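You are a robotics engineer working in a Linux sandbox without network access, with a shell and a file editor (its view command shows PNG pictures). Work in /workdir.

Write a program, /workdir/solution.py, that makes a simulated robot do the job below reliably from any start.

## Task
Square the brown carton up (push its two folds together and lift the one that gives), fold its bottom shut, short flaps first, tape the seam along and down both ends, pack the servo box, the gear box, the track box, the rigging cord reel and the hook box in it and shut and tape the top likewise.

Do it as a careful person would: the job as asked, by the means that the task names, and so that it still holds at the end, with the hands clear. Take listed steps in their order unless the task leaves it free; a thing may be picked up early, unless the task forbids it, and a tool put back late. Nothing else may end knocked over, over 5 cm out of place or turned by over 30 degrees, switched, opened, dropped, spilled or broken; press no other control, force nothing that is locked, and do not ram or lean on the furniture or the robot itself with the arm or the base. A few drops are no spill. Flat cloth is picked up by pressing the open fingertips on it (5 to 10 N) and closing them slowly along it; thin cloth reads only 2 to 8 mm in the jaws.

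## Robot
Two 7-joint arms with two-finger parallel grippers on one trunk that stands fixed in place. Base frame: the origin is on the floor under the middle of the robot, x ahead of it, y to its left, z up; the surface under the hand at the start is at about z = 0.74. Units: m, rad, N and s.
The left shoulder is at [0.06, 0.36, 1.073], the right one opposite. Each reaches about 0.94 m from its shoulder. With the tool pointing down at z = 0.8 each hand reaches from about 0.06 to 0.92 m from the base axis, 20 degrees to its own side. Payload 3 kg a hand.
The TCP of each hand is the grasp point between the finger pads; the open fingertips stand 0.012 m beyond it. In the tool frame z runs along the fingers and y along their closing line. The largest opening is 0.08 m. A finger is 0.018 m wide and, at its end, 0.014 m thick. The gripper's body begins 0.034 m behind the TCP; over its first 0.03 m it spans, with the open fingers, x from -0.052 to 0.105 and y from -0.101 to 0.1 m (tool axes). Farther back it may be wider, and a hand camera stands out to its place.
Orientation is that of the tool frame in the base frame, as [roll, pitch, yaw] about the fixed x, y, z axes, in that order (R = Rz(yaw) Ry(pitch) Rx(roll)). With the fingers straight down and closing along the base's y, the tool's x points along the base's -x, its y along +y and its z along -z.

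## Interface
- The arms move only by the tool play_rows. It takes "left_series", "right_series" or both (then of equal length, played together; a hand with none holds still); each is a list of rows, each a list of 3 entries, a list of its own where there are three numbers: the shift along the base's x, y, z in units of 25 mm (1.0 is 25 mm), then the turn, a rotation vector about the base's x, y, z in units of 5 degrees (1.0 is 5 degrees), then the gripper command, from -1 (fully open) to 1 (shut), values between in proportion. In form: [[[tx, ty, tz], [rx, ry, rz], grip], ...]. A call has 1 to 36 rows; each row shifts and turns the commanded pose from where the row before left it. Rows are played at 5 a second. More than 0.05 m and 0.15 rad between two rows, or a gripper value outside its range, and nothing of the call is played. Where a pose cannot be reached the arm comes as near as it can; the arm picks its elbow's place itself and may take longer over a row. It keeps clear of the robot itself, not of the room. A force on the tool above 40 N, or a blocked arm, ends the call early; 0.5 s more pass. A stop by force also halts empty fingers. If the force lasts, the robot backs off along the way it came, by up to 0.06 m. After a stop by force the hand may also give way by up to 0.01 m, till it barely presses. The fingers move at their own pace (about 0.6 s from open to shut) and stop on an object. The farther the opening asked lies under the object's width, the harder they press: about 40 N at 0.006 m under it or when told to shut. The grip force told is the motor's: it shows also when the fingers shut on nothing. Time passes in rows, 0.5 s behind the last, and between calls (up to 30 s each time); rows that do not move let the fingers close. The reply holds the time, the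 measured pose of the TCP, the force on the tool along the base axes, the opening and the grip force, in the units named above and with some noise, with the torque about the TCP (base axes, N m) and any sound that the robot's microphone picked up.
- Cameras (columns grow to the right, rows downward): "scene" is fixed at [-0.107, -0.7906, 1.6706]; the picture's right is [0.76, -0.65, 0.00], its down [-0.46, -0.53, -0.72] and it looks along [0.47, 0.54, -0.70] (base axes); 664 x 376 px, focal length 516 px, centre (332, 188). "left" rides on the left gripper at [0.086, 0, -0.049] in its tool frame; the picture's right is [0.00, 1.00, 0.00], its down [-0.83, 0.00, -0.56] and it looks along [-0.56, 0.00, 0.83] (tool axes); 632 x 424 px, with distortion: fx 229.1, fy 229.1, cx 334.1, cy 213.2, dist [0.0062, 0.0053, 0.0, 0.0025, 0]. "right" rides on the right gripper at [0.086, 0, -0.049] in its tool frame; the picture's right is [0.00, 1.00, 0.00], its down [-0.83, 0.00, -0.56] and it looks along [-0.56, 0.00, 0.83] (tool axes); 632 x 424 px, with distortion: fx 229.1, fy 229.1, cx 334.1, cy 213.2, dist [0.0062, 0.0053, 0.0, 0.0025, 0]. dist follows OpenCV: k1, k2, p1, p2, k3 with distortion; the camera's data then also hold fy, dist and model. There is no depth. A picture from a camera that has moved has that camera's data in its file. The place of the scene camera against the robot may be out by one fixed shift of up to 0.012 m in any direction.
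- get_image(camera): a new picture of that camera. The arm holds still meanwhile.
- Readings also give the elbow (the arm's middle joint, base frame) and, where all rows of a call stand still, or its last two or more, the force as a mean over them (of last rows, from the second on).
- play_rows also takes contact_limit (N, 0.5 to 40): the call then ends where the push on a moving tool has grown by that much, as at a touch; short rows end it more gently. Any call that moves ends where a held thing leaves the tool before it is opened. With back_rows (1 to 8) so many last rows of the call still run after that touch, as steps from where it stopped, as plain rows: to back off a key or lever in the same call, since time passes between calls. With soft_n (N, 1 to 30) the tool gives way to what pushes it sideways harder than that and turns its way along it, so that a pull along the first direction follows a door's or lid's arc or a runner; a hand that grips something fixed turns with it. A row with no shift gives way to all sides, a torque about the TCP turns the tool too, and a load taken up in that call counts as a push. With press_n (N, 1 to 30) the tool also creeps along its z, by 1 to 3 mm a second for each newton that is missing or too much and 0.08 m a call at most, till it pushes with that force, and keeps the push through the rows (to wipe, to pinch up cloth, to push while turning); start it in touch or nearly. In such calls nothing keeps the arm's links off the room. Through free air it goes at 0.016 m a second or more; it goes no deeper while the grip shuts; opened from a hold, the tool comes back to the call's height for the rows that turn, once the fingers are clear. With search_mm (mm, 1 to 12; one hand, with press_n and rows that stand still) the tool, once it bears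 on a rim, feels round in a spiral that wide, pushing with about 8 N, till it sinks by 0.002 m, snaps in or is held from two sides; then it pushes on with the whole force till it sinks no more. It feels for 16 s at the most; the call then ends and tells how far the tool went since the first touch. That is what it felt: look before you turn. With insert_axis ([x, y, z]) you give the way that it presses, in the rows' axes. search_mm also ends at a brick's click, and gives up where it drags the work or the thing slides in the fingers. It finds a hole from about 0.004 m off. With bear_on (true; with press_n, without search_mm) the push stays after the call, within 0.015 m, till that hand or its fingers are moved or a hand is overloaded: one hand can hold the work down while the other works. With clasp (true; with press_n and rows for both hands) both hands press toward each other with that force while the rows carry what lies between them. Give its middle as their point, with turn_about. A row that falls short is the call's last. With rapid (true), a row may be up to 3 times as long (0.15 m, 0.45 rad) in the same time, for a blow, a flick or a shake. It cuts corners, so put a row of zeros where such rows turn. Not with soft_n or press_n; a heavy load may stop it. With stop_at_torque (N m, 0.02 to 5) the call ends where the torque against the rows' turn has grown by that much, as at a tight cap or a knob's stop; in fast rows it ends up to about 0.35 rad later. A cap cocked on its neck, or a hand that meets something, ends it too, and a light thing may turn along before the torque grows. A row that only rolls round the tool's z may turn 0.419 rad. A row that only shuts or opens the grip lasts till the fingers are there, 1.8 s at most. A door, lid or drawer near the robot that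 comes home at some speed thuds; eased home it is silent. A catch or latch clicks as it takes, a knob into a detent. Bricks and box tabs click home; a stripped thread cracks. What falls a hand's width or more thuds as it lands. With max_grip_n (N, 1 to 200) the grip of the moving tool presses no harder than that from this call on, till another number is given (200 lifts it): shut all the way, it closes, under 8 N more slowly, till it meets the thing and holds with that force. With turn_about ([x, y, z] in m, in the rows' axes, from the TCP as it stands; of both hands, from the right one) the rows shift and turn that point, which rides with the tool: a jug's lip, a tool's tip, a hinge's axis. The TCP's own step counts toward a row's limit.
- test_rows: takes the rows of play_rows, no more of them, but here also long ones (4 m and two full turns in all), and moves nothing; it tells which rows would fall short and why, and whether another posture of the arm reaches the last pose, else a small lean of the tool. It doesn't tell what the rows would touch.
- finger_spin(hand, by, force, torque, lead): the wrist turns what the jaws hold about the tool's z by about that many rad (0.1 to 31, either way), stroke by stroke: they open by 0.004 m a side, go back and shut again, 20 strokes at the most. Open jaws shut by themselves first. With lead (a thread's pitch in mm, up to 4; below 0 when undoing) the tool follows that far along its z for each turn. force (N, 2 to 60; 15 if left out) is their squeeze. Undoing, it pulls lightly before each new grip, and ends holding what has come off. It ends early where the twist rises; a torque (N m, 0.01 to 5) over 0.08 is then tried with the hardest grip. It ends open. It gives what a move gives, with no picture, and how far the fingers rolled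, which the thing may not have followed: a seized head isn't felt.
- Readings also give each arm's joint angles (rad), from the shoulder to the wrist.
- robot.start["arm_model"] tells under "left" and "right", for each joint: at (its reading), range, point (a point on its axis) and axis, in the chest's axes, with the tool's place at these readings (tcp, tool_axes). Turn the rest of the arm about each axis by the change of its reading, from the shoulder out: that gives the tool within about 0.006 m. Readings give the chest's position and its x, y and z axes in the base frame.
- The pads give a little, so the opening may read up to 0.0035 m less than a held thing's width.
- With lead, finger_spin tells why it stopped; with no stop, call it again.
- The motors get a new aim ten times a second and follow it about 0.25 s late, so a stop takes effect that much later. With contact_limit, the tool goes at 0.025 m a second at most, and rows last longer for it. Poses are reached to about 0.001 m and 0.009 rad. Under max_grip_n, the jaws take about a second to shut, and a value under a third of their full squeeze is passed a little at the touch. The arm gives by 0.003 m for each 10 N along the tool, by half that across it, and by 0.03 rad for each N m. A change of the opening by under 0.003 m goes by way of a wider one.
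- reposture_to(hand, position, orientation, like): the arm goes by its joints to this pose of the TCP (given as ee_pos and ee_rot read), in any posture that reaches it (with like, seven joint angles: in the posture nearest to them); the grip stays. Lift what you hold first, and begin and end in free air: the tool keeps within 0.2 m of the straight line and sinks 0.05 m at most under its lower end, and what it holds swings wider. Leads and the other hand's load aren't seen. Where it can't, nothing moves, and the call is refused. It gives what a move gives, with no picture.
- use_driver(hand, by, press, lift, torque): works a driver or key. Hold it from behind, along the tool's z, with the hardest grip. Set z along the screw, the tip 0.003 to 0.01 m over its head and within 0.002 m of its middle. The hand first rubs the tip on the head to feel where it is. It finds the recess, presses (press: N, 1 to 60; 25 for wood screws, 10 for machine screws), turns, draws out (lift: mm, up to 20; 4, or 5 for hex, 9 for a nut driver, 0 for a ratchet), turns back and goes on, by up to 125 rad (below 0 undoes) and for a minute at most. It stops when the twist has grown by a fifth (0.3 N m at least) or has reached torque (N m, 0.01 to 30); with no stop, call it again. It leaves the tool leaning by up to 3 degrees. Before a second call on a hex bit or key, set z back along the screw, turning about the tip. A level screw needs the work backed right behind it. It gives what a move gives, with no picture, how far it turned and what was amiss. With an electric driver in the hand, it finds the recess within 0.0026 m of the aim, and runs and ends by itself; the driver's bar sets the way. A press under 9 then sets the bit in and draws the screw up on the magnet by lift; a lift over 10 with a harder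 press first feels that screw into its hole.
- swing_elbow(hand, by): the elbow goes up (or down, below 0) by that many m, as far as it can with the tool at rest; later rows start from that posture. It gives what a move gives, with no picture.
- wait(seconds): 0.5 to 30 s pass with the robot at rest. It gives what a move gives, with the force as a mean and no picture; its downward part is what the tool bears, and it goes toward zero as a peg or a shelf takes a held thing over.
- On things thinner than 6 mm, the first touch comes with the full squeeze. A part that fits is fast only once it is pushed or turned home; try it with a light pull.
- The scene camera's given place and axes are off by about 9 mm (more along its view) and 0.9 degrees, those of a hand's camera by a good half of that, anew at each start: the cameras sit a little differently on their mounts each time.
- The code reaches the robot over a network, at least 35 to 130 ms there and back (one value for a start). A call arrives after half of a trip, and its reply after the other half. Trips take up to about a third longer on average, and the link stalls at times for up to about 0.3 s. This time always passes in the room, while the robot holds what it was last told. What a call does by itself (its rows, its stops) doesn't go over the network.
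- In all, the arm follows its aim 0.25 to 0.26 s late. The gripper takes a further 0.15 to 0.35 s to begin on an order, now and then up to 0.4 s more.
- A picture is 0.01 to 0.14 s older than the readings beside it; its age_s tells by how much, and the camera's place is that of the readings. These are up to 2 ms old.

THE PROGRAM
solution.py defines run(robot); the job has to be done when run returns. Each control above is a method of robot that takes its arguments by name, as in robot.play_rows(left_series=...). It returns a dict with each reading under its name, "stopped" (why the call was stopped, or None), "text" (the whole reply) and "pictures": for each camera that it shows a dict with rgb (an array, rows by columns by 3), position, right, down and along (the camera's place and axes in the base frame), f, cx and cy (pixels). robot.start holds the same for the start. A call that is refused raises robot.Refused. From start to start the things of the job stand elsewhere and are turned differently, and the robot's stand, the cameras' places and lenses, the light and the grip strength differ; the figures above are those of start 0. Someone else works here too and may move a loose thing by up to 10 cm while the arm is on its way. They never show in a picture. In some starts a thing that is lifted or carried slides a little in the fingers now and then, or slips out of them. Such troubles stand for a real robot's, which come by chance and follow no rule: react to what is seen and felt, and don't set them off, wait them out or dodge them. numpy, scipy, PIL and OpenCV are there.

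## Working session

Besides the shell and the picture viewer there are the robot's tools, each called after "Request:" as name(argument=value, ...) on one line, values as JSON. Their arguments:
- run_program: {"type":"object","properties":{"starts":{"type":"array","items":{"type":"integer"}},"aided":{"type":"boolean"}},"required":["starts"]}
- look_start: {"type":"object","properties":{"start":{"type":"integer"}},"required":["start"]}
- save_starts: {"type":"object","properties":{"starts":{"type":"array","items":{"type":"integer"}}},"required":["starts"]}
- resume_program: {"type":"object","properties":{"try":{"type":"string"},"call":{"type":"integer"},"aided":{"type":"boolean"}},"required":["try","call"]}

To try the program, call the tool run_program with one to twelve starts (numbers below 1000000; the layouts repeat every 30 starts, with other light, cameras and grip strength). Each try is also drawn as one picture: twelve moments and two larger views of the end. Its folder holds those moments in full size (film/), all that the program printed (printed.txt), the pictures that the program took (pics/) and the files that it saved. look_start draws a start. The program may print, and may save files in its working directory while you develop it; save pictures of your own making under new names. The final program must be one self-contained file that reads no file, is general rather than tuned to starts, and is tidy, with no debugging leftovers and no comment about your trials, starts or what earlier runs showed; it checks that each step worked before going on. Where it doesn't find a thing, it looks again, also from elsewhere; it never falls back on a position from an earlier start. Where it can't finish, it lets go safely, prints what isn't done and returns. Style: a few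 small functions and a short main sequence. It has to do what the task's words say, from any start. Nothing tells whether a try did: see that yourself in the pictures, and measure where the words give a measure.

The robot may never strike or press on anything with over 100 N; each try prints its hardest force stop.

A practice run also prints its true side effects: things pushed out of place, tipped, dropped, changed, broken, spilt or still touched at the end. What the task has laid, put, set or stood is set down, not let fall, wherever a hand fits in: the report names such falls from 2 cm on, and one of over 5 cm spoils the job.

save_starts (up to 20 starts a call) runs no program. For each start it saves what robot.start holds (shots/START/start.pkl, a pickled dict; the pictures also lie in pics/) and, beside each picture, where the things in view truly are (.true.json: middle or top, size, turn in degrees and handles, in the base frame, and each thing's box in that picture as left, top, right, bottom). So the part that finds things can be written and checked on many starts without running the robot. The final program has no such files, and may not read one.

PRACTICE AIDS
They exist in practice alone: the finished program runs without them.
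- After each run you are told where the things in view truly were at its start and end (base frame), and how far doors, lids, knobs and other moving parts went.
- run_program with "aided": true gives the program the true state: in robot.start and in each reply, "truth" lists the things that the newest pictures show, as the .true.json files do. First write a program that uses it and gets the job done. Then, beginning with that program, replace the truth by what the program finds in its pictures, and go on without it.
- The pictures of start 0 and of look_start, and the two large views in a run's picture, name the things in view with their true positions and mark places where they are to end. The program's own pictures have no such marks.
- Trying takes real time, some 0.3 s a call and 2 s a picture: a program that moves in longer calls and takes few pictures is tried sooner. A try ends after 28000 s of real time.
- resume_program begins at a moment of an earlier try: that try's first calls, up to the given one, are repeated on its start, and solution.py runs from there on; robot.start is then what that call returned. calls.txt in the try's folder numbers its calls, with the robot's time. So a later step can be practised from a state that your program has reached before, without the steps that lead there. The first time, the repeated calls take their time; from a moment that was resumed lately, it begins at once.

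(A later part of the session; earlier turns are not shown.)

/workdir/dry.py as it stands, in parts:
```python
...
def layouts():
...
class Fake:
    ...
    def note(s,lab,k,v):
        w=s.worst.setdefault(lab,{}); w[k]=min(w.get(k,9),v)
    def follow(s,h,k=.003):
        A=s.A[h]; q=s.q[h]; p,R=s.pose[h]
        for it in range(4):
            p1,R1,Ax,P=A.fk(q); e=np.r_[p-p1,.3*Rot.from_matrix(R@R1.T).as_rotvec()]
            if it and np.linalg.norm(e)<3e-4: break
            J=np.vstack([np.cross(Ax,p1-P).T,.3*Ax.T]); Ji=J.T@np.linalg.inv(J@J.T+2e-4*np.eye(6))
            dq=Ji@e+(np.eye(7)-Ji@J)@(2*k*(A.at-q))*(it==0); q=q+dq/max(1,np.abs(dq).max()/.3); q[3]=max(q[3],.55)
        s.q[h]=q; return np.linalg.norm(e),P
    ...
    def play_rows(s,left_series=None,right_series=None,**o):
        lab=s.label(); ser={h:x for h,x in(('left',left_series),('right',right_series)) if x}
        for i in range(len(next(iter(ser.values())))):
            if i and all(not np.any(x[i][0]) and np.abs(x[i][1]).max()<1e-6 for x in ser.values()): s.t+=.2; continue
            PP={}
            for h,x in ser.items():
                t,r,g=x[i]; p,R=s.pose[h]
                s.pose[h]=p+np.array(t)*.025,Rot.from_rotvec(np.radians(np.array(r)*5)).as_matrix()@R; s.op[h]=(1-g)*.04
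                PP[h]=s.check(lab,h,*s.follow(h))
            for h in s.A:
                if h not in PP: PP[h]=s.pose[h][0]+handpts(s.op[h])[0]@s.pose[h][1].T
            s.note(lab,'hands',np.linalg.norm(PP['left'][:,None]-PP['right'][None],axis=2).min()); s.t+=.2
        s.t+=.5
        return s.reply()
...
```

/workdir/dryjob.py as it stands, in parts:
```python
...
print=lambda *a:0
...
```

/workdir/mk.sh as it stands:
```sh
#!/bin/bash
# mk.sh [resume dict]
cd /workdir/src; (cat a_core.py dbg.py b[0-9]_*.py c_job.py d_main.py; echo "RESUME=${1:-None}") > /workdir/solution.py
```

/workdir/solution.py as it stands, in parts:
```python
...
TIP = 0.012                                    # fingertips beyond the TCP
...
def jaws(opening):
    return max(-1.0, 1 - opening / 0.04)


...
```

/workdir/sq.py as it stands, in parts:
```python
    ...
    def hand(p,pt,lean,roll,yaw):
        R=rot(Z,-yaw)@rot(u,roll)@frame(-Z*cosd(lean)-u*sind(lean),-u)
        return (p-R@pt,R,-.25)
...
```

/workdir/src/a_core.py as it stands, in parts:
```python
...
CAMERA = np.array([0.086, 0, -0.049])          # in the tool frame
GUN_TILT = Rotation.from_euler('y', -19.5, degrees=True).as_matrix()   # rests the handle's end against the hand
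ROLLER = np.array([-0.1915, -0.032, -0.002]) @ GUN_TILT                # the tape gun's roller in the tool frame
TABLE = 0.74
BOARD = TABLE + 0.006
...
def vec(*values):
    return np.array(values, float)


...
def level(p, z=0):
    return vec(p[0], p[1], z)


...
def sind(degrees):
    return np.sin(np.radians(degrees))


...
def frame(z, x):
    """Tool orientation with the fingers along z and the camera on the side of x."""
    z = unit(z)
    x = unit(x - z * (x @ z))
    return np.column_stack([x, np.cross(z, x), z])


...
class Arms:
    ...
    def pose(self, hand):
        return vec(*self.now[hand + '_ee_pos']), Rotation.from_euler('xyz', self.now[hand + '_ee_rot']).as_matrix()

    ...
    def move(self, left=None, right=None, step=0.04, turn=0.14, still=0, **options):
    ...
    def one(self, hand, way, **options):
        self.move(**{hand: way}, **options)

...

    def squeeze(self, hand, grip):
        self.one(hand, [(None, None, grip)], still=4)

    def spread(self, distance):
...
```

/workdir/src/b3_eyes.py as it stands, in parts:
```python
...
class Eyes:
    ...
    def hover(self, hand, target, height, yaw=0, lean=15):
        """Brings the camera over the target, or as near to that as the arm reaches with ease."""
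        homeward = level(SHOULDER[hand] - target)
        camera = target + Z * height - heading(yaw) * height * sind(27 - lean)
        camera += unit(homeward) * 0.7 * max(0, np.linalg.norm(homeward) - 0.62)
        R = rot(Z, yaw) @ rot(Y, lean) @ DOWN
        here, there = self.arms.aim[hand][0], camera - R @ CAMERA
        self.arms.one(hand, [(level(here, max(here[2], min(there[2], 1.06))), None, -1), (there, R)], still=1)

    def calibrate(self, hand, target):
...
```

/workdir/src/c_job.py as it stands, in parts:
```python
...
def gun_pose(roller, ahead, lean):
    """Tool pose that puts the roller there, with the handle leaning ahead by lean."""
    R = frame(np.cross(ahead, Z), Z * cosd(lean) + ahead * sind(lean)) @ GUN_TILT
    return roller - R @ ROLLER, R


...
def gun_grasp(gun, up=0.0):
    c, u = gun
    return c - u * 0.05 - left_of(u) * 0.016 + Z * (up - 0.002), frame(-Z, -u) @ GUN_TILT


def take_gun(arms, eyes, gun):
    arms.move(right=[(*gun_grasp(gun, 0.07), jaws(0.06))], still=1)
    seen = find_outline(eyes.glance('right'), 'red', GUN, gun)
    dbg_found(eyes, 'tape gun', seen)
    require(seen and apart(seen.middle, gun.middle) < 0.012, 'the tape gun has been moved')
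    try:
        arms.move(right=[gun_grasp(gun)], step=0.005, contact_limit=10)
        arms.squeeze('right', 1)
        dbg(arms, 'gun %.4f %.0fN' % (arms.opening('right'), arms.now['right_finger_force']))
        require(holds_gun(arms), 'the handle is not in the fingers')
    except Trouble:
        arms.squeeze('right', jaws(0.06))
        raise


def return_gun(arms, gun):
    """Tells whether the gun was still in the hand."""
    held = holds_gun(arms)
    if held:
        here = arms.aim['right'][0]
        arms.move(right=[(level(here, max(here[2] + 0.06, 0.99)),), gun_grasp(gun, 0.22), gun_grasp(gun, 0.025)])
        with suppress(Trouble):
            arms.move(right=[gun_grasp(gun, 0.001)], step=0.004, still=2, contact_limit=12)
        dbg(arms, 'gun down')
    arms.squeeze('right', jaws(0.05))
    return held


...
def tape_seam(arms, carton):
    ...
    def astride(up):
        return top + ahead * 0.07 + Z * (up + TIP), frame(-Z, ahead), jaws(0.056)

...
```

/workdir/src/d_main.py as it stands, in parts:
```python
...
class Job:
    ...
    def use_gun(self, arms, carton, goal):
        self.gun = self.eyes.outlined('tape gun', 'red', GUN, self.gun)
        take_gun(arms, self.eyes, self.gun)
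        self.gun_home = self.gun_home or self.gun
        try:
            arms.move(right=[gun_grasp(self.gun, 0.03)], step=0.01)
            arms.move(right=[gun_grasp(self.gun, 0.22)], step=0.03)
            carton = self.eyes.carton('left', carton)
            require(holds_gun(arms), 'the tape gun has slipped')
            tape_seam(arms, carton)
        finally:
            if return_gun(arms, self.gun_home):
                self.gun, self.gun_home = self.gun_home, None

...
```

```bash
cd /workdir && grep -h "LOOK gun" runs/04[046]*/log.txt | cut -c1-50 | sort -u | head -30; python3 - <<'E'
import pickle,numpy as np,ik,dry
np.set_printoptions(precision=3,suppress=True,linewidth=150)
L=dry.layouts()
print({n:(round(T['red tape gun']['centre'][0],2),round(T['red tape gun']['centre'][1],2),round(T['red tape gun']['yaw'])) for n,T in L.items()})
exec(open('src/a_core.py').read())
for x,y in((.409,-.451),(.40,-.38),(.44,-.4)):
  for q1 in(-.6,0,.6):
    F=dry.Fake(L[24]); F.q['right']=np.array([q1,.2,-q1,2.7,0,.2,0]); F.pose['right']=vec(x,y,.773),frame(-Z,-X)@GUN_TILT
    for _ in range(10): e,P=F.follow('right',0)
    print(x,y,F.q['right'],round(e,4),P[3])
E
```

```text
LOOK gun [ 0.453 -0.402  0.775] 15 moved [-0.0116 
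LOOK gun [ 0.455 -0.402  0.775] 15 moved [-0.0096 
LOOK gun [ 0.455 -0.535  0.775] 5 moved [-0.0085  
LOOK gun [ 0.458 -0.472  0.775] 14 moved [-0.0055 
LOOK gun [ 0.458 -0.473  0.775] 14 moved [-0.0055 
LOOK gun [ 0.459 -0.436  0.775] -1 moved [-0.0045 
LOOK gun [ 0.467 -0.464  0.775] -1 moved [0.0035 0
LOOK gun [ 0.484 -0.472  0.775] -1 moved [ 0.0205 
LOOK gun [ 0.485 -0.473  0.775] -1 moved [ 0.0215 
LOOK gun [ 0.508 -0.381  0.775] -9 moved [-0.0055 
LOOK gun [ 0.51  -0.38   0.775] -9 moved [-0.0035 
LOOK gun [ 0.569 -0.548  0.775] 0 moved [0.0055 0.
LOOK gun [ 0.602 -0.528  0.775] 1 moved [ 0.0004 -
LOOK gun [ 0.602 -0.557  0.775] 6 moved [-0.0036  
LOOK gun [ 0.61  -0.565  0.775] -16 moved [-0.0045
{0: (0.47, -0.46, -1), 3: (0.48, -0.47, -1), 4: (0.51, -0.5, -1), 6: (0.5, -0.54, 7), 8: (0.46, -0.47, 14), 9: (0.46, -0.54, 5), 11: (0.46, -0.49, 1), 12: (0.6, -0.56, 6), 14: (0.57, -0.55, 0), 17: (0.55, -0.46, -12), 20: (0.61, -0.56, -16), 22: (0.6, -0.53, 1), 24: (0.46, -0.44, -1), 26: (0.51, -0.38, -9), 28: (0.46, -0.4, 15)}
0.409 -0.451 [-0.485  0.403  0.122  2.922 -0.159 -0.503 -0.228] 0.0 [ 0.241 -0.444  1.332]
0.409 -0.451 [-0.484  0.403  0.121  2.922 -0.16  -0.503 -0.227] 0.0 [ 0.241 -0.444  1.332]
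0.409 -0.451 [-0.37   0.402 -0.013  2.916 -0.267 -0.51  -0.125] 0.0 [ 0.246 -0.433  1.332]
0.4 -0.38 [-0.158  0.404  0.079  2.979  0.002 -0.579 -0.092] 0.0 [ 0.258 -0.385  1.331]
0.4 -0.38 [-0.112  0.403  0.027  2.979 -0.035 -0.579 -0.056] 0.0 [ 0.259 -0.38   1.331]
0.4 -0.38 [-0.037  0.404 -0.058  2.978 -0.094 -0.581  0.001] 0.0 [ 0.26  -0.372  1.331]
0.44 -0.4 [-0.172  0.408  0.019  2.87  -0.097 -0.474 -0.062] 0.0 [ 0.258 -0.393  1.33 ]
0.44 -0.4 [-0.219  0.408  0.076  2.871 -0.047 -0.473 -0.109] 0.0 [ 0.257 -0.398  1.33 ]
0.44 -0.4 [-0.197  0.408  0.049  2.87  -0.07  -0.474 -0.087] 0.0 [ 0.258 -0.395  1.33 ]
```

```bash
cd /workdir && cat tg.py; for r in 12 24; do python3 tg.py 046_start$r 2>&1 | awk 'NR<=8 || NR%12==0' | cut -c1-170; done
```

```text
import sys; from tr import *
np.set_printoptions(precision=1,suppress=True,linewidth=220)
run,t0,t1=sys.argv[1],float(sys.argv[2]),float(sys.argv[3])
for r in trace(run):
    if t0<=r['time']<=t1:
        T={t['name'].replace('brown carton ',''):t for t in r.get('truth',[])}
        g=T.get('red tape gun'); R=Rot.from_euler('xyz',r['right_ee_rot']).as_matrix(); p=np.array(r['right_ee_pos'])
        print('%.0f'%r['time'],g and (np.array(g['centre'])-p)@R*1000,g and {k:v for k,v in g.items() if k in('yaw','tilt')},r['right_opening'],r['right_finger_force'],'T',np.array(r['right_wrist_torque'])@R*100,'F',(np.array(r.get('right_mean force',r['right_force'])))@R)
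Traceback (most recent call last):
  File "/workdir/tg.py", line 3, in <module>
    run,t0,t1=sys.argv[1],float(sys.argv[2]),float(sys.argv[3])
                                ~~~~~~~~^^^
IndexError: list index out of range
Traceback (most recent call last):
  File "/workdir/tg.py", line 3, in <module>
    run,t0,t1=sys.argv[1],float(sys.argv[2]),float(sys.argv[3])
                                ~~~~~~~~^^^
IndexError: list index out of range
```

```bash
cd /workdir && for r in 12 24 26; do t=$(grep -m1 "^\[gun 0" runs/046_start$r/log.txt | sed -E 's/.*t=([0-9]+).*/\1/'); echo $r $t;  python3 tg.py 046_start$r $((t-1)) $((t+16)) 2>&1 | cut -c1-170; done; grep -A3 "gun down" runs/046_start12/log.txt | cut -c1-150;  t=$(grep -m1 "^\[gun down" runs/046_start12/log.txt | sed -E 's/.*t=([0-9]+).*/\1/'); python3 tg.py 046_start12 $((t-8)) $((t+4)) | cut -c1-170
```

```text
12 240
240 [-49.9  16.9  -2.2] {'yaw': 6.0, 'tilt': 0} 0.0218 24.0 T [-6.6 -4.7  7. ] F [-0.3  0.  -0. ]
242 [-50.6  17.3   5.3] {'yaw': 6.0, 'tilt': 8} 0.0218 23.9 T [ 8.1 28.  -1. ] F [-0.9 -0.2  3.7]
244 [-47.7  17.1  16.6] {'yaw': 6.0, 'tilt': 21} 0.0218 24.1 T [ 6.7 30.9 -1. ] F [-0.2  0.1  4. ]
246 [-48.5  17.6  16.1] {'yaw': 6.0, 'tilt': 21} 0.0218 24.2 T [ 8.3 25.1  1. ] F [1.5 0.3 4.3]
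251 [-48.5  17.3  16.3] {'yaw': 89.0, 'tilt': 110} 0.0219 24.2 T [ -4.1 -11.1  13.6] F [-4.  -0.8  0.7]
254 [-48.5  17.   16.3] {'yaw': 89.0, 'tilt': 110} 0.0219 24.6 T [ 3.7 -9.2 12.3] F [-3.8 -0.5  0.2]
24 242
242 [-52.   16.6   0.1] {'yaw': -2.0, 'tilt': 0} 0.0219 26.3 T [-0. -2. 13.] F [ 0.2 -0.6  0.1]
244 [-52.7  17.    3.5] {'yaw': -1.0, 'tilt': 3} 0.0219 25.4 T [11.6 32.8  1. ] F [-0.7  0.3  4.6]
246 [-49.1  17.7  18.9] {'yaw': -1.0, 'tilt': 20} 0.0219 26.5 T [ 9.6 30.8  2. ] F [-0.4 -0.4  4. ]
248 [-48.4  17.   18.8] {'yaw': -1.0, 'tilt': 20} 0.0219 25.9 T [ 6.6 30.9  1. ] F [ 0.  -0.4  4. ]
253 [-47.7  16.8  20. ] {'yaw': 91.0, 'tilt': 111} 0.0219 26.8 T [ 0.4 -7.6 12.3] F [-3.7 -1.5  0.1]
256 [-47.7  16.9  20.1] {'yaw': 92.0, 'tilt': 111} 0.0219 25.7 T [  3.3 -12.2  18. ] F [-4.  -0.5  0.3]
26 246
246 [-50.2  17.5  -2.3] {'yaw': -9.0, 'tilt': 0} 0.0222 28.6 T [1.1 0.8 2. ] F [-0.1 -0.  -0.2]
247 [-50.4  17.2  -1.9] {'yaw': -9.0, 'tilt': 0} 0.0218 29.3 T [ 7.6 30.2  1.1] F [ 0.7 -0.   4.6]
249 [-50.3  17.8  -1.6] {'yaw': -9.0, 'tilt': 1} 0.0218 29.0 T [ 9.  33.  -3.9] F [-0.1 -0.4  4.8]
252 [-50.6  17.   -1.8] {'yaw': -9.0, 'tilt': 1} 0.0218 28.9 T [ 7.6 30.2  0.1] F [-0.2  0.3  3.8]
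256 [-49.9  17.3  -1.8] {'yaw': 29.0, 'tilt': 91} 0.0218 28.5 T [-5.6 -2.7 12.9] F [-2.9 -0.4 -0.9]
259 [-50.4  17.   -1.9] {'yaw': 28.0, 'tilt': 91} 0.0218 29.1 T [ 1.8  1.3 13.9] F [-4.1 -0.5 -0. ]
2 [ -34.3 -106.9  345.3] {'yaw': 6.0, 'tilt': 0} 0.0797 0.1 T [4. 2. 1.] F [-0.2  0.4  0.4]
3 [ -32.1 -106.9  345.2] {'yaw': 6.0, 'tilt': 0} 0.0797 0.1 T [ 2. -4.  1.] F [ 0.  -0.5 -0.4]
```

```bash
cd /workdir && python3 - <<'E'
def sub(path, pairs):
    s=open(path).read()
    for a,b in pairs:
        assert s.count(a)==1,(path,a,s.count(a))
        s=s.replace(a,b)
    open(path,'w').write(s)
sub('src/a_core.py',[
("""GUN_TILT = Rotation.from_euler('y', -19.5, degrees=True).as_matrix()   # rests the handle's end against the hand
ROLLER = np.array([-0.1915, -0.032, -0.002]) @ GUN_TILT                # the tape gun's roller in the tool frame
""","""DROOP = Rotation.from_euler('y', -20.5, degrees=True).as_matrix()   # the tool in the axes of the tape gun it holds
ROLLER = np.array([-0.1915, -0.032, -0.001]) @ DROOP                # the gun's roller in the tool frame
"""),
("""    def squeeze(self, hand, grip):
        self.one(hand, [(None, None, grip)], still=4)
""","""    def squeeze(self, hand, grip, force=200):
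        self.one(hand, [(None, None, grip)], still=4, max_grip_n=force)
""")])
sub('src/b3_eyes.py',[("""        here, there = self.arms.aim[hand][0], camera - R @ CAMERA
        self.arms.one(hand, [(level(here, max(here[2], min(there[2], 1.06))), None, -1), (there, R)], still=1)
""","""        self.arms.one(hand, [(camera - R @ CAMERA, R, -1)], still=2)
""")])
sub('src/c_job.py',[("ahead * sind(lean)) @ GUN_TILT","ahead * sind(lean)) @ DROOP"),
("frame(-Z, -u) @ GUN_TILT","frame(-Z, -u)"),
("""        arms.move(right=[gun_grasp(gun)], step=0.005, contact_limit=10)
        arms.squeeze('right', 1)
""","""        arms.move(right=[gun_grasp(gun)], step=0.005, contact_limit=8)
        arms.squeeze('right', 1, 14)
"""),
("""def return_gun(""",'''def lift_gun(arms, gun):
    """The gun is too head-heavy for the pads alone: lightly held, it tips till its handle rests against the hand."""
    arms.move(right=[gun_grasp(gun, 0.085)], step=0.008, still=3)
    arms.squeeze('right', 1)
    arms.move(right=[gun_grasp(gun, 0.27)], step=0.03)


def return_gun('''),
("""gun_grasp(gun, 0.22), gun_grasp(gun, 0.025)])
        with suppress(Trouble):
            arms.move(right=[gun_grasp(gun, 0.001)], step=0.004, still=2, contact_limit=12)
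""","""gun_grasp(gun, 0.27), gun_grasp(gun, 0.085)])
        with suppress(Trouble):
            arms.move(right=[gun_grasp(gun, 0.001)], step=0.005, still=2, contact_limit=15, max_grip_n=14)
"""),
])
sub('src/d_main.py',[("""            arms.move(right=[gun_grasp(self.gun, 0.03)], step=0.01)
            arms.move(right=[gun_grasp(self.gun, 0.22)], step=0.03)
""","""            lift_gun(arms, self.gun)
""")])
s=open('dry.py').read()
s=s.replace("s.note(lab,'hands',np.linalg.norm(PP['left'][:,None]-PP['right'][None],axis=2).min()); s.t+=.2","D=np.linalg.norm(PP['left'][:,None]-PP['right'][None],axis=2); s.note(lab,'hands',D.min()); s.t+=.2\n            if D.min()<.035 and 'tape' in lab and s.phase=='' and len(sys.argv)==2: print(round(D.min(),3),np.unravel_index(D.argmin(),D.shape),[(s.pose[h][0]).round(3) for h in s.A],[((PP[h][i]-s.pose[h][0])@s.pose[h][1]).round(3) for h,i in zip(s.A,np.unravel_index(D.argmin(),D.shape))])")
open('dry.py','w').write(s)
E
python3 dry.py 24 | cut -c1-220 | awk 'NR%2==1 || !/array/'
```

```text
0.035 (np.int64(85), np.int64(12)) [array([ 0.42 , -0.145,  0.91 ]), array([ 0.568, -0.075,  1.114])] [array([-0.033, -0.033, -0.18 ]), array([-0.022, -0.1  , -0.036])]
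0.031 (np.int64(85), np.int64(12)) [array([ 0.42 , -0.145,  0.91 ]), array([ 0.564, -0.076,  1.114])] [array([-0.033, -0.033, -0.18 ]), array([-0.022, -0.1  , -0.036])]
0.023 (np.int64(85), np.int64(12)) [array([ 0.42 , -0.145,  0.91 ]), array([ 0.556, -0.08 ,  1.114])] [array([-0.033, -0.033, -0.18 ]), array([-0.022, -0.1  , -0.036])]
0.015 (np.int64(85), np.int64(12)) [array([ 0.42 , -0.145,  0.91 ]), array([ 0.549, -0.083,  1.114])] [array([-0.033, -0.033, -0.18 ]), array([-0.022, -0.1  , -0.036])]
0.016 (np.int64(85), np.int64(12)) [array([ 0.42 , -0.145,  0.919]), array([ 0.545, -0.085,  1.114])] [array([-0.033, -0.033, -0.18 ]), array([-0.022, -0.1  , -0.036])]
0.016 (np.int64(85), np.int64(13)) [array([ 0.42 , -0.145,  0.935]), array([ 0.545, -0.085,  1.114])] [array([-0.033, -0.033, -0.18 ]), array([ 0.022, -0.1  , -0.036])]
 park                         gun 0.015(#24)
 square_up                    goods 0.015(#24) gun -0.001(#24)
 gun tape_seam                hands 0.012(#24)
 turn_over                    gun 0.011(#24)
T park                        gun 0.015(#24)
T gun tape_seam               hands 0.012(#24)
```

```bash
cd /workdir && python3 - <<'E'
s=open('src/c_job.py').read()
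a="return top + ahead * 0.07 + Z * (up + TIP), frame(-Z, ahead), jaws(0.056)"
assert a in s
s=s.replace(a,"return top + ahead * 0.072 + Z * (up + 0.013), frame(-Z - ahead * 0.14, ahead), jaws(0.056)")
open('src/c_job.py','w').write(s)
E
./mk.sh; python3 -c "
import ast;ast.parse(open('solution.py').read())"
```

```text
(no output)
```

Request:
run_program(starts=[22,24,9,0], aided=true)

```text
start 22: the program ran to its end; ended at 962 s after 381 calls; force stops 0; side effects: none; picture: runs/047_start22/film.png
truly, at the start (base frame, m): brown carton middle [0.585, -0.138, 0.742], turned -68.0 degrees; servo box middle [0.605, 0.145, 0.759], turned -86.0 degrees; brown carton inside top [0.548, -0.153, 0.813], turned -68.0 degrees; gear box middle [0.605, 0.045, 0.758], turned -95.0 degrees; track box middle [0.515, 0.137, 0.76], turned -93.0 degrees; rigging cord reel middle [0.515, 0.035, 0.76], turned 90.0 degrees; hook box middle [0.692, 0.08, 0.761], turned -84.0 degrees; brown carton back bottom flap middle [0.562, -0.299, 0.751], turned to 0.0 degrees (shut 90.0, open 0.0); blue bench towel middle [0.595, 0.34, 0.756]; brown carton back wall middle [0.637, -0.268, 0.751], turned to 178.0 degrees (shut 90.0, open 0.0); brown carton right bottom flap middle [0.577, -0.325, 0.744], turned to -0.0 degrees (shut 90.0, open 0.0); brown carton front bottom flap middle [0.509, -0.169, 0.742], turned to 0.0 degrees (shut 90.0, open 0.0); yellow duster middle [0.735, 0.309, 0.756]; brown carton left bottom flap middle [0.502, -0.139, 0.748], turned to 0.0 degrees (shut 90.0, open 0.0); brown carton right wall middle [0.648, -0.296, 0.744], turned to 2.0 degrees (shut 90.0, open 0.0); brown carton left wall middle [0.574, -0.111, 0.748], turned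 to 2.0 degrees (shut 90.0, open 0.0)
truly, at the end (base frame, m): brown carton middle [0.509, -0.105, 0.787], turned 26.0 degrees; servo box middle [0.554, -0.197, 0.756], turned -64.0 degrees; track box middle [0.585, -0.146, 0.761], turned -63.0 degrees; red tape gun middle [0.6, -0.529, 0.775], turned 2.0 degrees; brown carton back top flap middle [0.557, -0.202, 0.833], turned to 90.1 degrees (shut 90.0, open 0.0); tape gun board middle [0.6, -0.528, 0.743], turned -89.0 degrees; blue bench towel middle [0.595, 0.34, 0.756]; brown carton left top flap middle [0.481, -0.199, 0.829], turned to 90.0 degrees (shut 90.0, open 0.0); goods board middle [0.6, 0.095, 0.743], turned -90.0 degrees; brown carton back wall middle [0.572, -0.234, 0.787], turned to 90.1 degrees (shut 90.0, open 0.0); yellow duster middle [0.735, 0.309, 0.756]; brown carton left wall middle [0.449, -0.215, 0.787], turned to 89.9 degrees (shut 90.0, open 0.0); brown carton right top flap middle [0.6, -0.141, 0.829], turned to 90.0 degrees (shut 90.0, open 0.0); brown carton front top flap middle [0.525, -0.137, 0.833], turned to 90.3 degrees (shut 90.0, open 0.0)
truly, parts that move: brown carton back bottom flap turns from 90 (shut) to 0 (open) degrees: 0 at the start, -0.1 to 90.1 on the way, 90 at the end; brown carton back wall turns from 90 (shut) to 0 (open) degrees: 178 at the start, 45 to 178 on the way, 90.1 at the end; brown carton right bottom flap turns from 90 (shut) to 0 (open) degrees: -0 at the start, -0 to 133.9 on the way, 89.7 at the end; brown carton front bottom flap turns from 90 (shut) to 0 (open) degrees: 0 at the start, 0 to 90.3 on the way, 90 at the end; brown carton left bottom flap turns from 90 (shut) to 0 (open) degrees: 0 at the start, 0 to 134.5 on the way,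 89.7 at the end; brown carton right wall turns from 90 (shut) to 0 (open) degrees: 2 at the start, 2 to 135 on the way, 89.9 at the end; brown carton left wall turns from 90 (shut) to 0 (open) degrees: 2 at the start, 2 to 135 on the way, 89.9 at the end; brown carton left top flap turns from 90 (shut) to 0 (open) degrees: 0 at the start, -0.2 to 134.3 on the way, 90 at the end
Mishap: the track box has been moved
The carton is packed and taped.

start 24: the program ran to its end; ended at 462 s after 173 calls; force stops 0; side effects: none; picture: runs/047_start24/film.png
truly, at the start (base frame, m): brown carton middle [0.506, -0.093, 0.742], turned -104.0 degrees; servo box middle [0.452, 0.184, 0.759], turned -87.0 degrees; brown carton inside top [0.468, -0.083, 0.813], turned -104.0 degrees; gear box middle [0.451, 0.084, 0.758], turned -96.0 degrees; track box middle [0.362, 0.178, 0.76], turned -94.0 degrees; rigging cord reel middle [0.361, 0.076, 0.76], turned 89.0 degrees; hook box middle [0.539, 0.118, 0.761], turned -85.0 degrees; yellow duster middle [0.585, 0.359, 0.756]; brown carton back wall middle [0.472, -0.229, 0.751], turned to 178.0 degrees (shut 90.0, open 0.0); brown carton back top flap middle [0.551, -0.249, 0.751], turned to 0.0 degrees (shut 90.0, open 0.0); brown carton right wall middle [0.464, -0.258, 0.744], turned to 2.0 degrees (shut 90.0, open 0.0); blue bench towel middle [0.445, 0.39, 0.756]; brown carton back bottom flap middle [0.393, -0.209, 0.751], turned to 0.0 degrees (shut 90.0, open 0.0); brown carton right top flap middle [0.539, -0.277, 0.744], turned to -0.0 degrees (shut 90.0, open 0.0); brown carton right bottom flap middle [0.389, -0.239, 0.744], turned to -0.0 degrees (shut 90.0, open 0.0); leaflet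 middle [0.75, -0.175, 0.873], turned -90.0 degrees
truly, at the end (base frame, m): brown carton middle [0.452, -0.048, 0.856], turned -155.0 degrees; servo box middle [0.452, 0.184, 0.759], turned -87.0 degrees; brown carton inside top [0.482, -0.113, 0.896], turned -155.0 degrees; gear box middle [0.451, 0.084, 0.758], turned -96.0 degrees; track box middle [0.362, 0.178, 0.76], turned -94.0 degrees; rigging cord reel middle [0.361, 0.076, 0.76], turned 89.0 degrees; hook box middle [0.539, 0.118, 0.761], turned -85.0 degrees; brown carton left bottom flap middle [0.542, -0.086, 0.898], turned to 90.0 degrees (shut 90.0, open 0.0); brown carton front bottom flap middle [0.467, -0.081, 0.902], turned to 90.3 degrees (shut 90.0, open 0.0); red tape gun middle [0.476, -0.342, 0.772], turned 6.0 degrees; brown carton left wall middle [0.575, -0.071, 0.856], turned to 89.8 degrees (shut 90.0, open 0.0); brown carton back bottom flap middle [0.497, -0.147, 0.902], turned to 90.2 degrees (shut 90.0, open 0.0); brown carton back wall middle [0.512, -0.179, 0.856], turned to 90.2 degrees (shut 90.0, open 0.0); tape gun board middle [0.457, -0.436, 0.743], turned -91.0 degrees; yellow duster middle [0.585, 0.359, 0.756]; goods board middle [0.447, 0.134, 0.743], turned -91.0 degrees
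truly, parts that move: brown carton back wall turns from 90 (shut) to 0 (open) degrees: 178 at the start, 45 to 178 on the way, 90.2 at the end; brown carton back top flap turns from 90 (shut) to 0 (open) degrees: 0 at the start, -0.6 to 1.4 on the way, 1.4 at the end; brown carton right wall turns from 90 (shut) to 0 (open) degrees: 2 at the start, 2 to 135 on the way, 89.8 at the end; brown carton back bottom flap turns from 90 (shut) to 0 (open) degrees: 0 at the start, 0 to 90.3 on the way, 90.2 at the end; brown carton right top flap turns from 90 (shut) to 0 (open) degrees: -0 at the start, -0 to -0 on the way, -0 at the end; brown carton right bottom flap turns from 90 (shut) to 0 (open) degrees: -0 at the start, -0 to 134.4 on the way, 90 at the end; brown carton left bottom flap turns from 90 (shut) to 0 (open) degrees: 0 at the start, 0 to 134.4 on the way, 90 at the end; brown carton left wall turns from 90 (shut) to 0 (open) degrees: 2 at the start, 2 to 135 on the way, 89.8 at the end
Mishap: a hand fell short
Mishap: the tape gun has been moved
Mishap: the tape gun has been moved
Mishap: the carton is taped and not taped
Not done: taping its bottom, packing it, folding its top, taping its top

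start 9: the program ran to its end; ended at 934 s after 374 calls; force stops 0; side effects: none; picture: runs/047_start9/film.png
truly, at the start (base frame, m): brown carton middle [0.436, -0.179, 0.742], turned -100.0 degrees; servo box middle [0.455, 0.095, 0.759], turned -86.0 degrees; brown carton inside top [0.397, -0.172, 0.813], turned -100.0 degrees; gear box middle [0.455, -0.005, 0.758], turned -95.0 degrees; track box middle [0.365, 0.087, 0.76], turned -93.0 degrees; rigging cord reel middle [0.365, -0.015, 0.76], turned 90.0 degrees; hook box middle [0.542, 0.03, 0.761], turned -84.0 degrees; leaflet middle [0.75, -0.275, 0.873], turned -90.0 degrees; goods board middle [0.45, 0.045, 0.743], turned -90.0 degrees; yellow duster middle [0.585, 0.259, 0.756]; brown carton back top flap middle [0.492, -0.331, 0.751], turned to 0.0 degrees (shut 90.0, open 0.0); brown carton right top flap middle [0.482, -0.36, 0.744], turned to -0.0 degrees (shut 90.0, open 0.0); blue bench towel middle [0.445, 0.29, 0.756]; brown carton front top flap middle [0.516, -0.193, 0.742], turned to 0.0 degrees (shut 90.0, open 0.0); brown carton left top flap middle [0.517, -0.163, 0.748], turned to 0.0 degrees (shut 90.0, open 0.0); brown carton back wall middle [0.411, -0.317, 0.751], turned to 178.0 degrees (shut 90.0, open 0.0)
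truly, at the end (base frame, m): brown carton middle [0.455, -0.149, 0.787], turned 25.0 degrees; servo box middle [0.498, -0.24, 0.756], turned -64.0 degrees; track box middle [0.531, -0.192, 0.761], turned -65.0 degrees; brown carton back top flap middle [0.502, -0.247, 0.833], turned to 89.9 degrees (shut 90.0, open 0.0); red tape gun middle [0.451, -0.534, 0.775], turned 6.0 degrees; yellow duster middle [0.585, 0.259, 0.756]; brown carton back wall middle [0.517, -0.279, 0.787], turned to 90.1 degrees (shut 90.0, open 0.0); brown carton left top flap middle [0.426, -0.242, 0.829], turned to 89.7 degrees (shut 90.0, open 0.0); leaflet middle [0.75, -0.275, 0.873], turned -90.0 degrees; brown carton right top flap middle [0.546, -0.186, 0.829], turned to 89.7 degrees (shut 90.0, open 0.0); blue bench towel middle [0.445, 0.29, 0.756]; tape gun board middle [0.454, -0.535, 0.743], turned -85.0 degrees; brown carton front top flap middle [0.47, -0.181, 0.833], turned to 90.1 degrees (shut 90.0, open 0.0); brown carton left wall middle [0.394, -0.258, 0.787], turned to 89.9 degrees (shut 90.0, open 0.0); goods board middle [0.45, 0.045, 0.743], turned -90.0 degrees; brown carton right wall middle [0.578, -0.17, 0.787], turned to 89.9 degrees (shut 90.0, open 0.0)
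truly, parts that move: brown carton back top flap turns from 90 (shut) to 0 (open) degrees: 0 at the start, -0.2 to 90.1 on the way, 89.9 at the end; brown carton right top flap turns from 90 (shut) to 0 (open) degrees: -0 at the start, -0 to 134.2 on the way, 89.7 at the end; brown carton front top flap turns from 90 (shut) to 0 (open) degrees: 0 at the start, 0 to 90.1 on the way, 90.1 at the end; brown carton left top flap turns from 90 (shut) to 0 (open) degrees: 0 at the start, 0 to 134.1 on the way, 89.7 at the end; brown carton back wall turns from 90 (shut) to 0 (open) degrees: 178 at the start, 45 to 178 on the way, 90.1 at the end; brown carton right wall turns from 90 (shut) to 0 (open) degrees: 2 at the start, 2 to 135 on the way, 89.9 at the end; brown carton left wall turns from 90 (shut) to 0 (open) degrees: 2 at the start, 2 to 135 on the way, 89.9 at the end; brown carton left bottom flap turns from 90 (shut) to 0 (open) degrees: 0 at the start, 0 to 134 on the way, 89.7 at the end
The carton is packed and taped.

start 0: the program ran to its end; ended at 697 s after 255 calls; force stops 0; side effects: none; picture: runs/047_start0/film.png
truly, at the start (base frame, m): brown carton middle [0.423, -0.085, 0.742], turned -81.0 degrees; servo box middle [0.422, 0.191, 0.759], turned -87.0 degrees; brown carton inside top [0.384, -0.091, 0.813], turned -81.0 degrees; gear box middle [0.421, 0.091, 0.758], turned -96.0 degrees; track box middle [0.332, 0.184, 0.76], turned -94.0 degrees; rigging cord reel middle [0.331, 0.082, 0.76], turned 89.0 degrees; hook box middle [0.508, 0.124, 0.761], turned -85.0 degrees; blue bench towel middle [0.445, 0.39, 0.756]; goods board middle [0.417, 0.141, 0.743], turned -91.0 degrees; yellow duster middle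 [0.585, 0.358, 0.756]; brown carton back wall middle [0.446, -0.223, 0.751], turned to 178.0 degrees (shut 90.0, open 0.0); brown carton back top flap middle [0.526, -0.21, 0.751], turned to 0.0 degrees (shut 90.0, open 0.0); brown carton back bottom flap middle [0.365, -0.236, 0.751], turned to 0.0 degrees (shut 90.0, open 0.0); brown carton front top flap middle [0.504, -0.072, 0.742], turned to 0.0 degrees (shut 90.0, open 0.0); leaflet middle [0.75, -0.175, 0.873], turned -90.0 degrees; brown carton left top flap middle [0.495, -0.043, 0.748], turned to 0.0 degrees (shut 90.0, open 0.0)
truly, at the end (base frame, m): brown carton middle [0.46, -0.054, 0.856], turned -156.0 degrees; servo box middle [0.422, 0.191, 0.759], turned -87.0 degrees; brown carton inside top [0.49, -0.119, 0.896], turned -156.0 degrees; gear box middle [0.421, 0.091, 0.758], turned -96.0 degrees; track box middle [0.332, 0.184, 0.76], turned -94.0 degrees; rigging cord reel middle [0.331, 0.082, 0.76], turned 89.0 degrees; hook box middle [0.508, 0.124, 0.761], turned -85.0 degrees; red tape gun middle [0.464, -0.462, 0.775], turned 1.0 degrees; brown carton left bottom flap middle [0.55, -0.092, 0.898], turned to 89.7 degrees (shut 90.0, open 0.0); brown carton back bottom flap middle [0.505, -0.152, 0.902], turned to 89.9 degrees (shut 90.0, open 0.0); brown carton front bottom flap middle [0.475, -0.086, 0.902], turned to 90.0 degrees (shut 90.0, open 0.0); brown carton back wall middle [0.52, -0.185, 0.856], turned to 90.3 degrees (shut 90.0, open 0.0); brown carton left wall middle [0.583, -0.077, 0.856], turned to 89.7 degrees (shut 90.0, open 0.0); tape gun board middle [0.465, -0.465, 0.743], turned -91.0 degrees; brown carton right bottom flap middle [0.43, -0.147, 0.898], turned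 to 89.7 degrees (shut 90.0, open 0.0); yellow duster middle [0.585, 0.358, 0.756]
truly, parts that move: brown carton back wall turns from 90 (shut) to 0 (open) degrees: 178 at the start, 45 to 178 on the way, 90.3 at the end; brown carton back top flap turns from 90 (shut) to 0 (open) degrees: 0 at the start, -0.4 to 2.5 on the way, 1.4 at the end; brown carton back bottom flap turns from 90 (shut) to 0 (open) degrees: 0 at the start, 0 to 90.1 on the way, 89.9 at the end; brown carton front top flap turns from 90 (shut) to 0 (open) degrees: 0 at the start, -0.3 to 1.2 on the way, 0.3 at the end; brown carton left top flap turns from 90 (shut) to 0 (open) degrees: 0 at the start, 0 to 0 on the way, 0 at the end; brown carton left wall turns from 90 (shut) to 0 (open) degrees: 2 at the start, 2 to 135 on the way, 89.7 at the end; brown carton left bottom flap turns from 90 (shut) to 0 (open) degrees: 0 at the start, 0 to 134.1 on the way, 89.7 at the end; brown carton front bottom flap turns from 90 (shut) to 0 (open) degrees: 0 at the start, 0 to 90 on the way, 90 at the end
Mishap: a hand fell short
Mishap: a hand fell short
Mishap: a hand fell short
Mishap: the carton is taped and not taped
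Not done: taping its bottom, packing it, folding its top, taping its top
```

```bash
cd /workdir; cut -c1-175 runs/047_start24/log.txt
```

```text
CAL [ 2.6 -3.3  5.1  5.7  7.5  5.5] 994 1234
  posture t=25 [ 0.12 -0.07  0.18] [ 0.   -0.13 -0.18]
CAL [ 3.5  1.3 -5.  -9.1  1.2  4.9] 806 1188
  posture t=51 [ 0.12 -0.07  0.18] [ 0.09 -0.12 -0.25]
LOOK9 t=53 r leaflet 0.652 -0.174 -0 err -1.5 0.7 -0.5 | white 1.67 
LOOK10 t=57 r leaflet 0.652 -0.174 -0 err -1.2 0.7 -0.5 | white 1.73 
LOOK11 t=60 r flat 0.504 -0.095 76 err -2.1 1.2 -0.5 | flat 1.31 
[pushed 0.0110] t=77 [0.505, -0.098, 0.742] -105.0 0 2.0 L [ 4. 22.  1.] R [ -5. -24.   3.]
[pushed 0.0138] t=79 [0.505, -0.098, 0.742] -105.0 0 2.0 L [ 4. 30.  5.] R [ -6. -29.   5.]
[24] t=82 [0.502, -0.109, 0.742] -104.0 0 24.2 L [ 2. 13. -1.] R [ -2. -12.   3.]
[88] t=90 [0.476, -0.215, 0.742] -104.0 0 92.2 L [2. 9. 2.] R [-2. -7.  2.]
[over] t=100 [0.478, -0.204, 0.742] -102.0 0 135.0 L [ 0. -0.  0.] R [-1. -1.  6.]
  posture t=113 [ 0.06 -0.08  0.24] [ 0.07 -0.13 -0.23]
LOOK12 t=115 r tube 0.474 -0.216 78 err -3.8 1.1 -0.2 | tube 1.70, flat 0.62 bW=95 lW=85 rW=85
[clamp -0.0030] t=140 [0.476, -0.213, 0.742] -102.0 0 89.0 L [-0.  8.  1.] R [-1. -7. -1.]
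[carry 0 -0.0031 7.8] t=143 [0.458, -0.2, 0.783] -101.0 15 90.9 L [ 1.  8. -1.] R [-1. -8. -0.]
[carry 4 -0.0032 6.7] t=145 [0.436, -0.177, 0.819] -98.0 35 90.8 L [ 1.  7. -1.] R [-1. -7. -0.]
[carry 8 -0.0035 8.5] t=148 [0.421, -0.16, 0.847] -96.0 55 92.0 L [1. 9. 0.] R [-0. -8. -0.]
[carry 12 -0.0034 9.3] t=150 [0.412, -0.141, 0.863] -93.0 75 91.5 L [ 0. 10. -0.] R [-0. -9. -0.]
[carry 16 -0.0030 7.6] t=153 [0.411, -0.13, 0.856] -91.0 90 91.3 L [0. 7. 2.] R [ 0. -8.  1.]
LOOK13 t=162 r open 0.482 -0.129 89 err 2.3 0.1 -0.2 | open 1.79, tube 0.89 
[folded] t=187 [0.41, -0.127, 0.856] -91.0 90 lB=134 rB=134 L [-0. -5.  6.] R [1. 5. 4.]
LOOK14 t=218 r half 0.482 -0.128 89 err -0.1 0.1 -0.4 | half 1.72, open 1.47 lB=81 rB=81
[pinch 0.0030] t=235 [0.41, -0.125, 0.856] -91.0 90 89.1 L [ 0. -0. -0.] R [ 0. -0.  0.]
LOOK15 t=248 r half 0.480 -0.111 24 err -3.4 0.1 -0.7 | half 1.68, half 0.84 bW=92 lB=81 lW=88 rB=81 rW=88
  posture t=260 [ 0.19 -0.07  0.11] [ 0.11 -0.13 -0.27]
[folded] t=285 [0.452, -0.047, 0.856] -156.0 90 bB=85 fB=77 L [ 0. -4. 11.] R [-1.  2.  8.]
LOOK16 t=298 r roof 0.481 -0.112 24 err -1.0 1.2 0.0 | roof 1.90, half 0.89 bB=48 fB=44 lB=86 rB=87
LOOK17 t=310 r tape gun 0.459 -0.436 -1 err -0.4 -0.0 -0.2 | red 1.91 
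LOOK18 t=313 r tape gun 0.452 -0.435 -1 err -6.7 0.6 0.3 | red 1.58 
[gun 0.0220 12N] t=322 [0.452, -0.047, 0.856] -156.0 90 89.6 L [ 0.  0. -0.] R [0. 0. 0.]
LOOK19 t=332 l roof 0.481 -0.113 24 err -0.6 0.6 0.4 | roof 1.86 bB=48 fB=44 lB=86 rB=87
[astride] t=342 [0.452, -0.048, 0.856] -156.0 90 bB=87 fB=87 L [ 0. -1. 11.] R [ 0.  0. -4.]
    bear 2.5 [-116.6   -0.   -49.5] F [-2.  0.  0.] T -0.38 0.0217 
    bear 3.8 [-115.5    0.   -48.9] F [-4. -1.  0.] T -0.63 0.0217 
    bear 4.1 [-114.7    0.1  -49.1] F [-4.  1.  1.] T -0.69 0.0217 
    far [-113.5   -0.5   -3.1] F [-5. -0. -0.] T -0.65 0.0217  rip
    top [-71.6   0.2  12.7] F [-1.  0.  8.] T -0.08 0.0218  rip rip
    top [85.8 -1.8 12.4] F [-0. -1.  9.] T -0.24 0.0218  rip, rip, rip, rip, rip rip
[sideways] t=376 [0.452, -0.048, 0.856] -156.0 90  L [-2. -1.  6.] R [ 0. -1.  4.]
    top [98.  -0.8 12.3] F [-1.  1.  9.] T -0.09 0.0218 
  TXT t=384 ["right hand out of reach, approached as far as the arm can: row 23 (row 23: the arm would meet the robot's body; short by 0.006 m and 0.035 rad)"]
  TXT t=385 ["right hand out of reach, approached as far as the arm can: row 2 (row 2: the arm would meet the robot's body; short by 0.024 m and 0.0 rad)"]
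[MISHAP a hand fell short] t=385 [0.453, -0.049, 0.856] -156.0 90  L [-0. -0.  6.] R [ 1. -1. -3.]
  TXT t=390 ['heard: snap']
  posture t=392 [ 0.22 -0.08  0.09] [-1.86 -0.96  1.24]
  posture t=396 [ 0.22 -0.08  0.09] [ 0.08 -0.13 -0.24]
  TXT t=400 ['heard: thud']
LOOK20 t=400 r taped 0.480 -0.114 24 err -1.8 0.1 -1.0 | roof 1.27, taped 1.79 1.00 
LOOK21 t=410 r tape gun 0.474 -0.342 6 err -2.4 0.5 -0.3 | red 1.63 
LOOK22 t=414 r tape gun 0.473 -0.340 7 err -2.5 2.0 1.1 | red 1.80 
LOOK23 t=418 r tape gun 0.460 -0.350 2 err -16.9 -6.5 -3.6 | red 1.42 
[MISHAP the tape gun has been moved] t=418 [0.452, -0.048, 0.856] -155.0 90  L [ 0. -1.  1.] R [ 0. -0. -0.]
LOOK24 t=429 r taped 0.480 -0.114 24 err -1.8 0.1 -1.0 | taped 1.81 0.97, taped 1.81 0.97 
LOOK25 t=439 r tape gun 0.473 -0.340 7 err -2.8 2.0 1.1 | red 1.80 
LOOK26 t=443 r tape gun 0.461 -0.351 1 err -16.3 -7.6 -5.0 | red 1.40 
[MISHAP the tape gun has been moved] t=443 [0.452, -0.048, 0.856] -155.0 90  L [-1.  0. -0.] R [ 0.  1. -1.]
LOOK27 t=453 r taped 0.480 -0.114 24 err -1.8 0.1 -1.0 | taped 1.81 0.95, taped 1.81 0.95 
[MISHAP the carton is taped and not taped] t=453 [0.452, -0.048, 0.856] -155.0 90  L [-0. -0.  0.] R [ 0.  0. -0.]
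```

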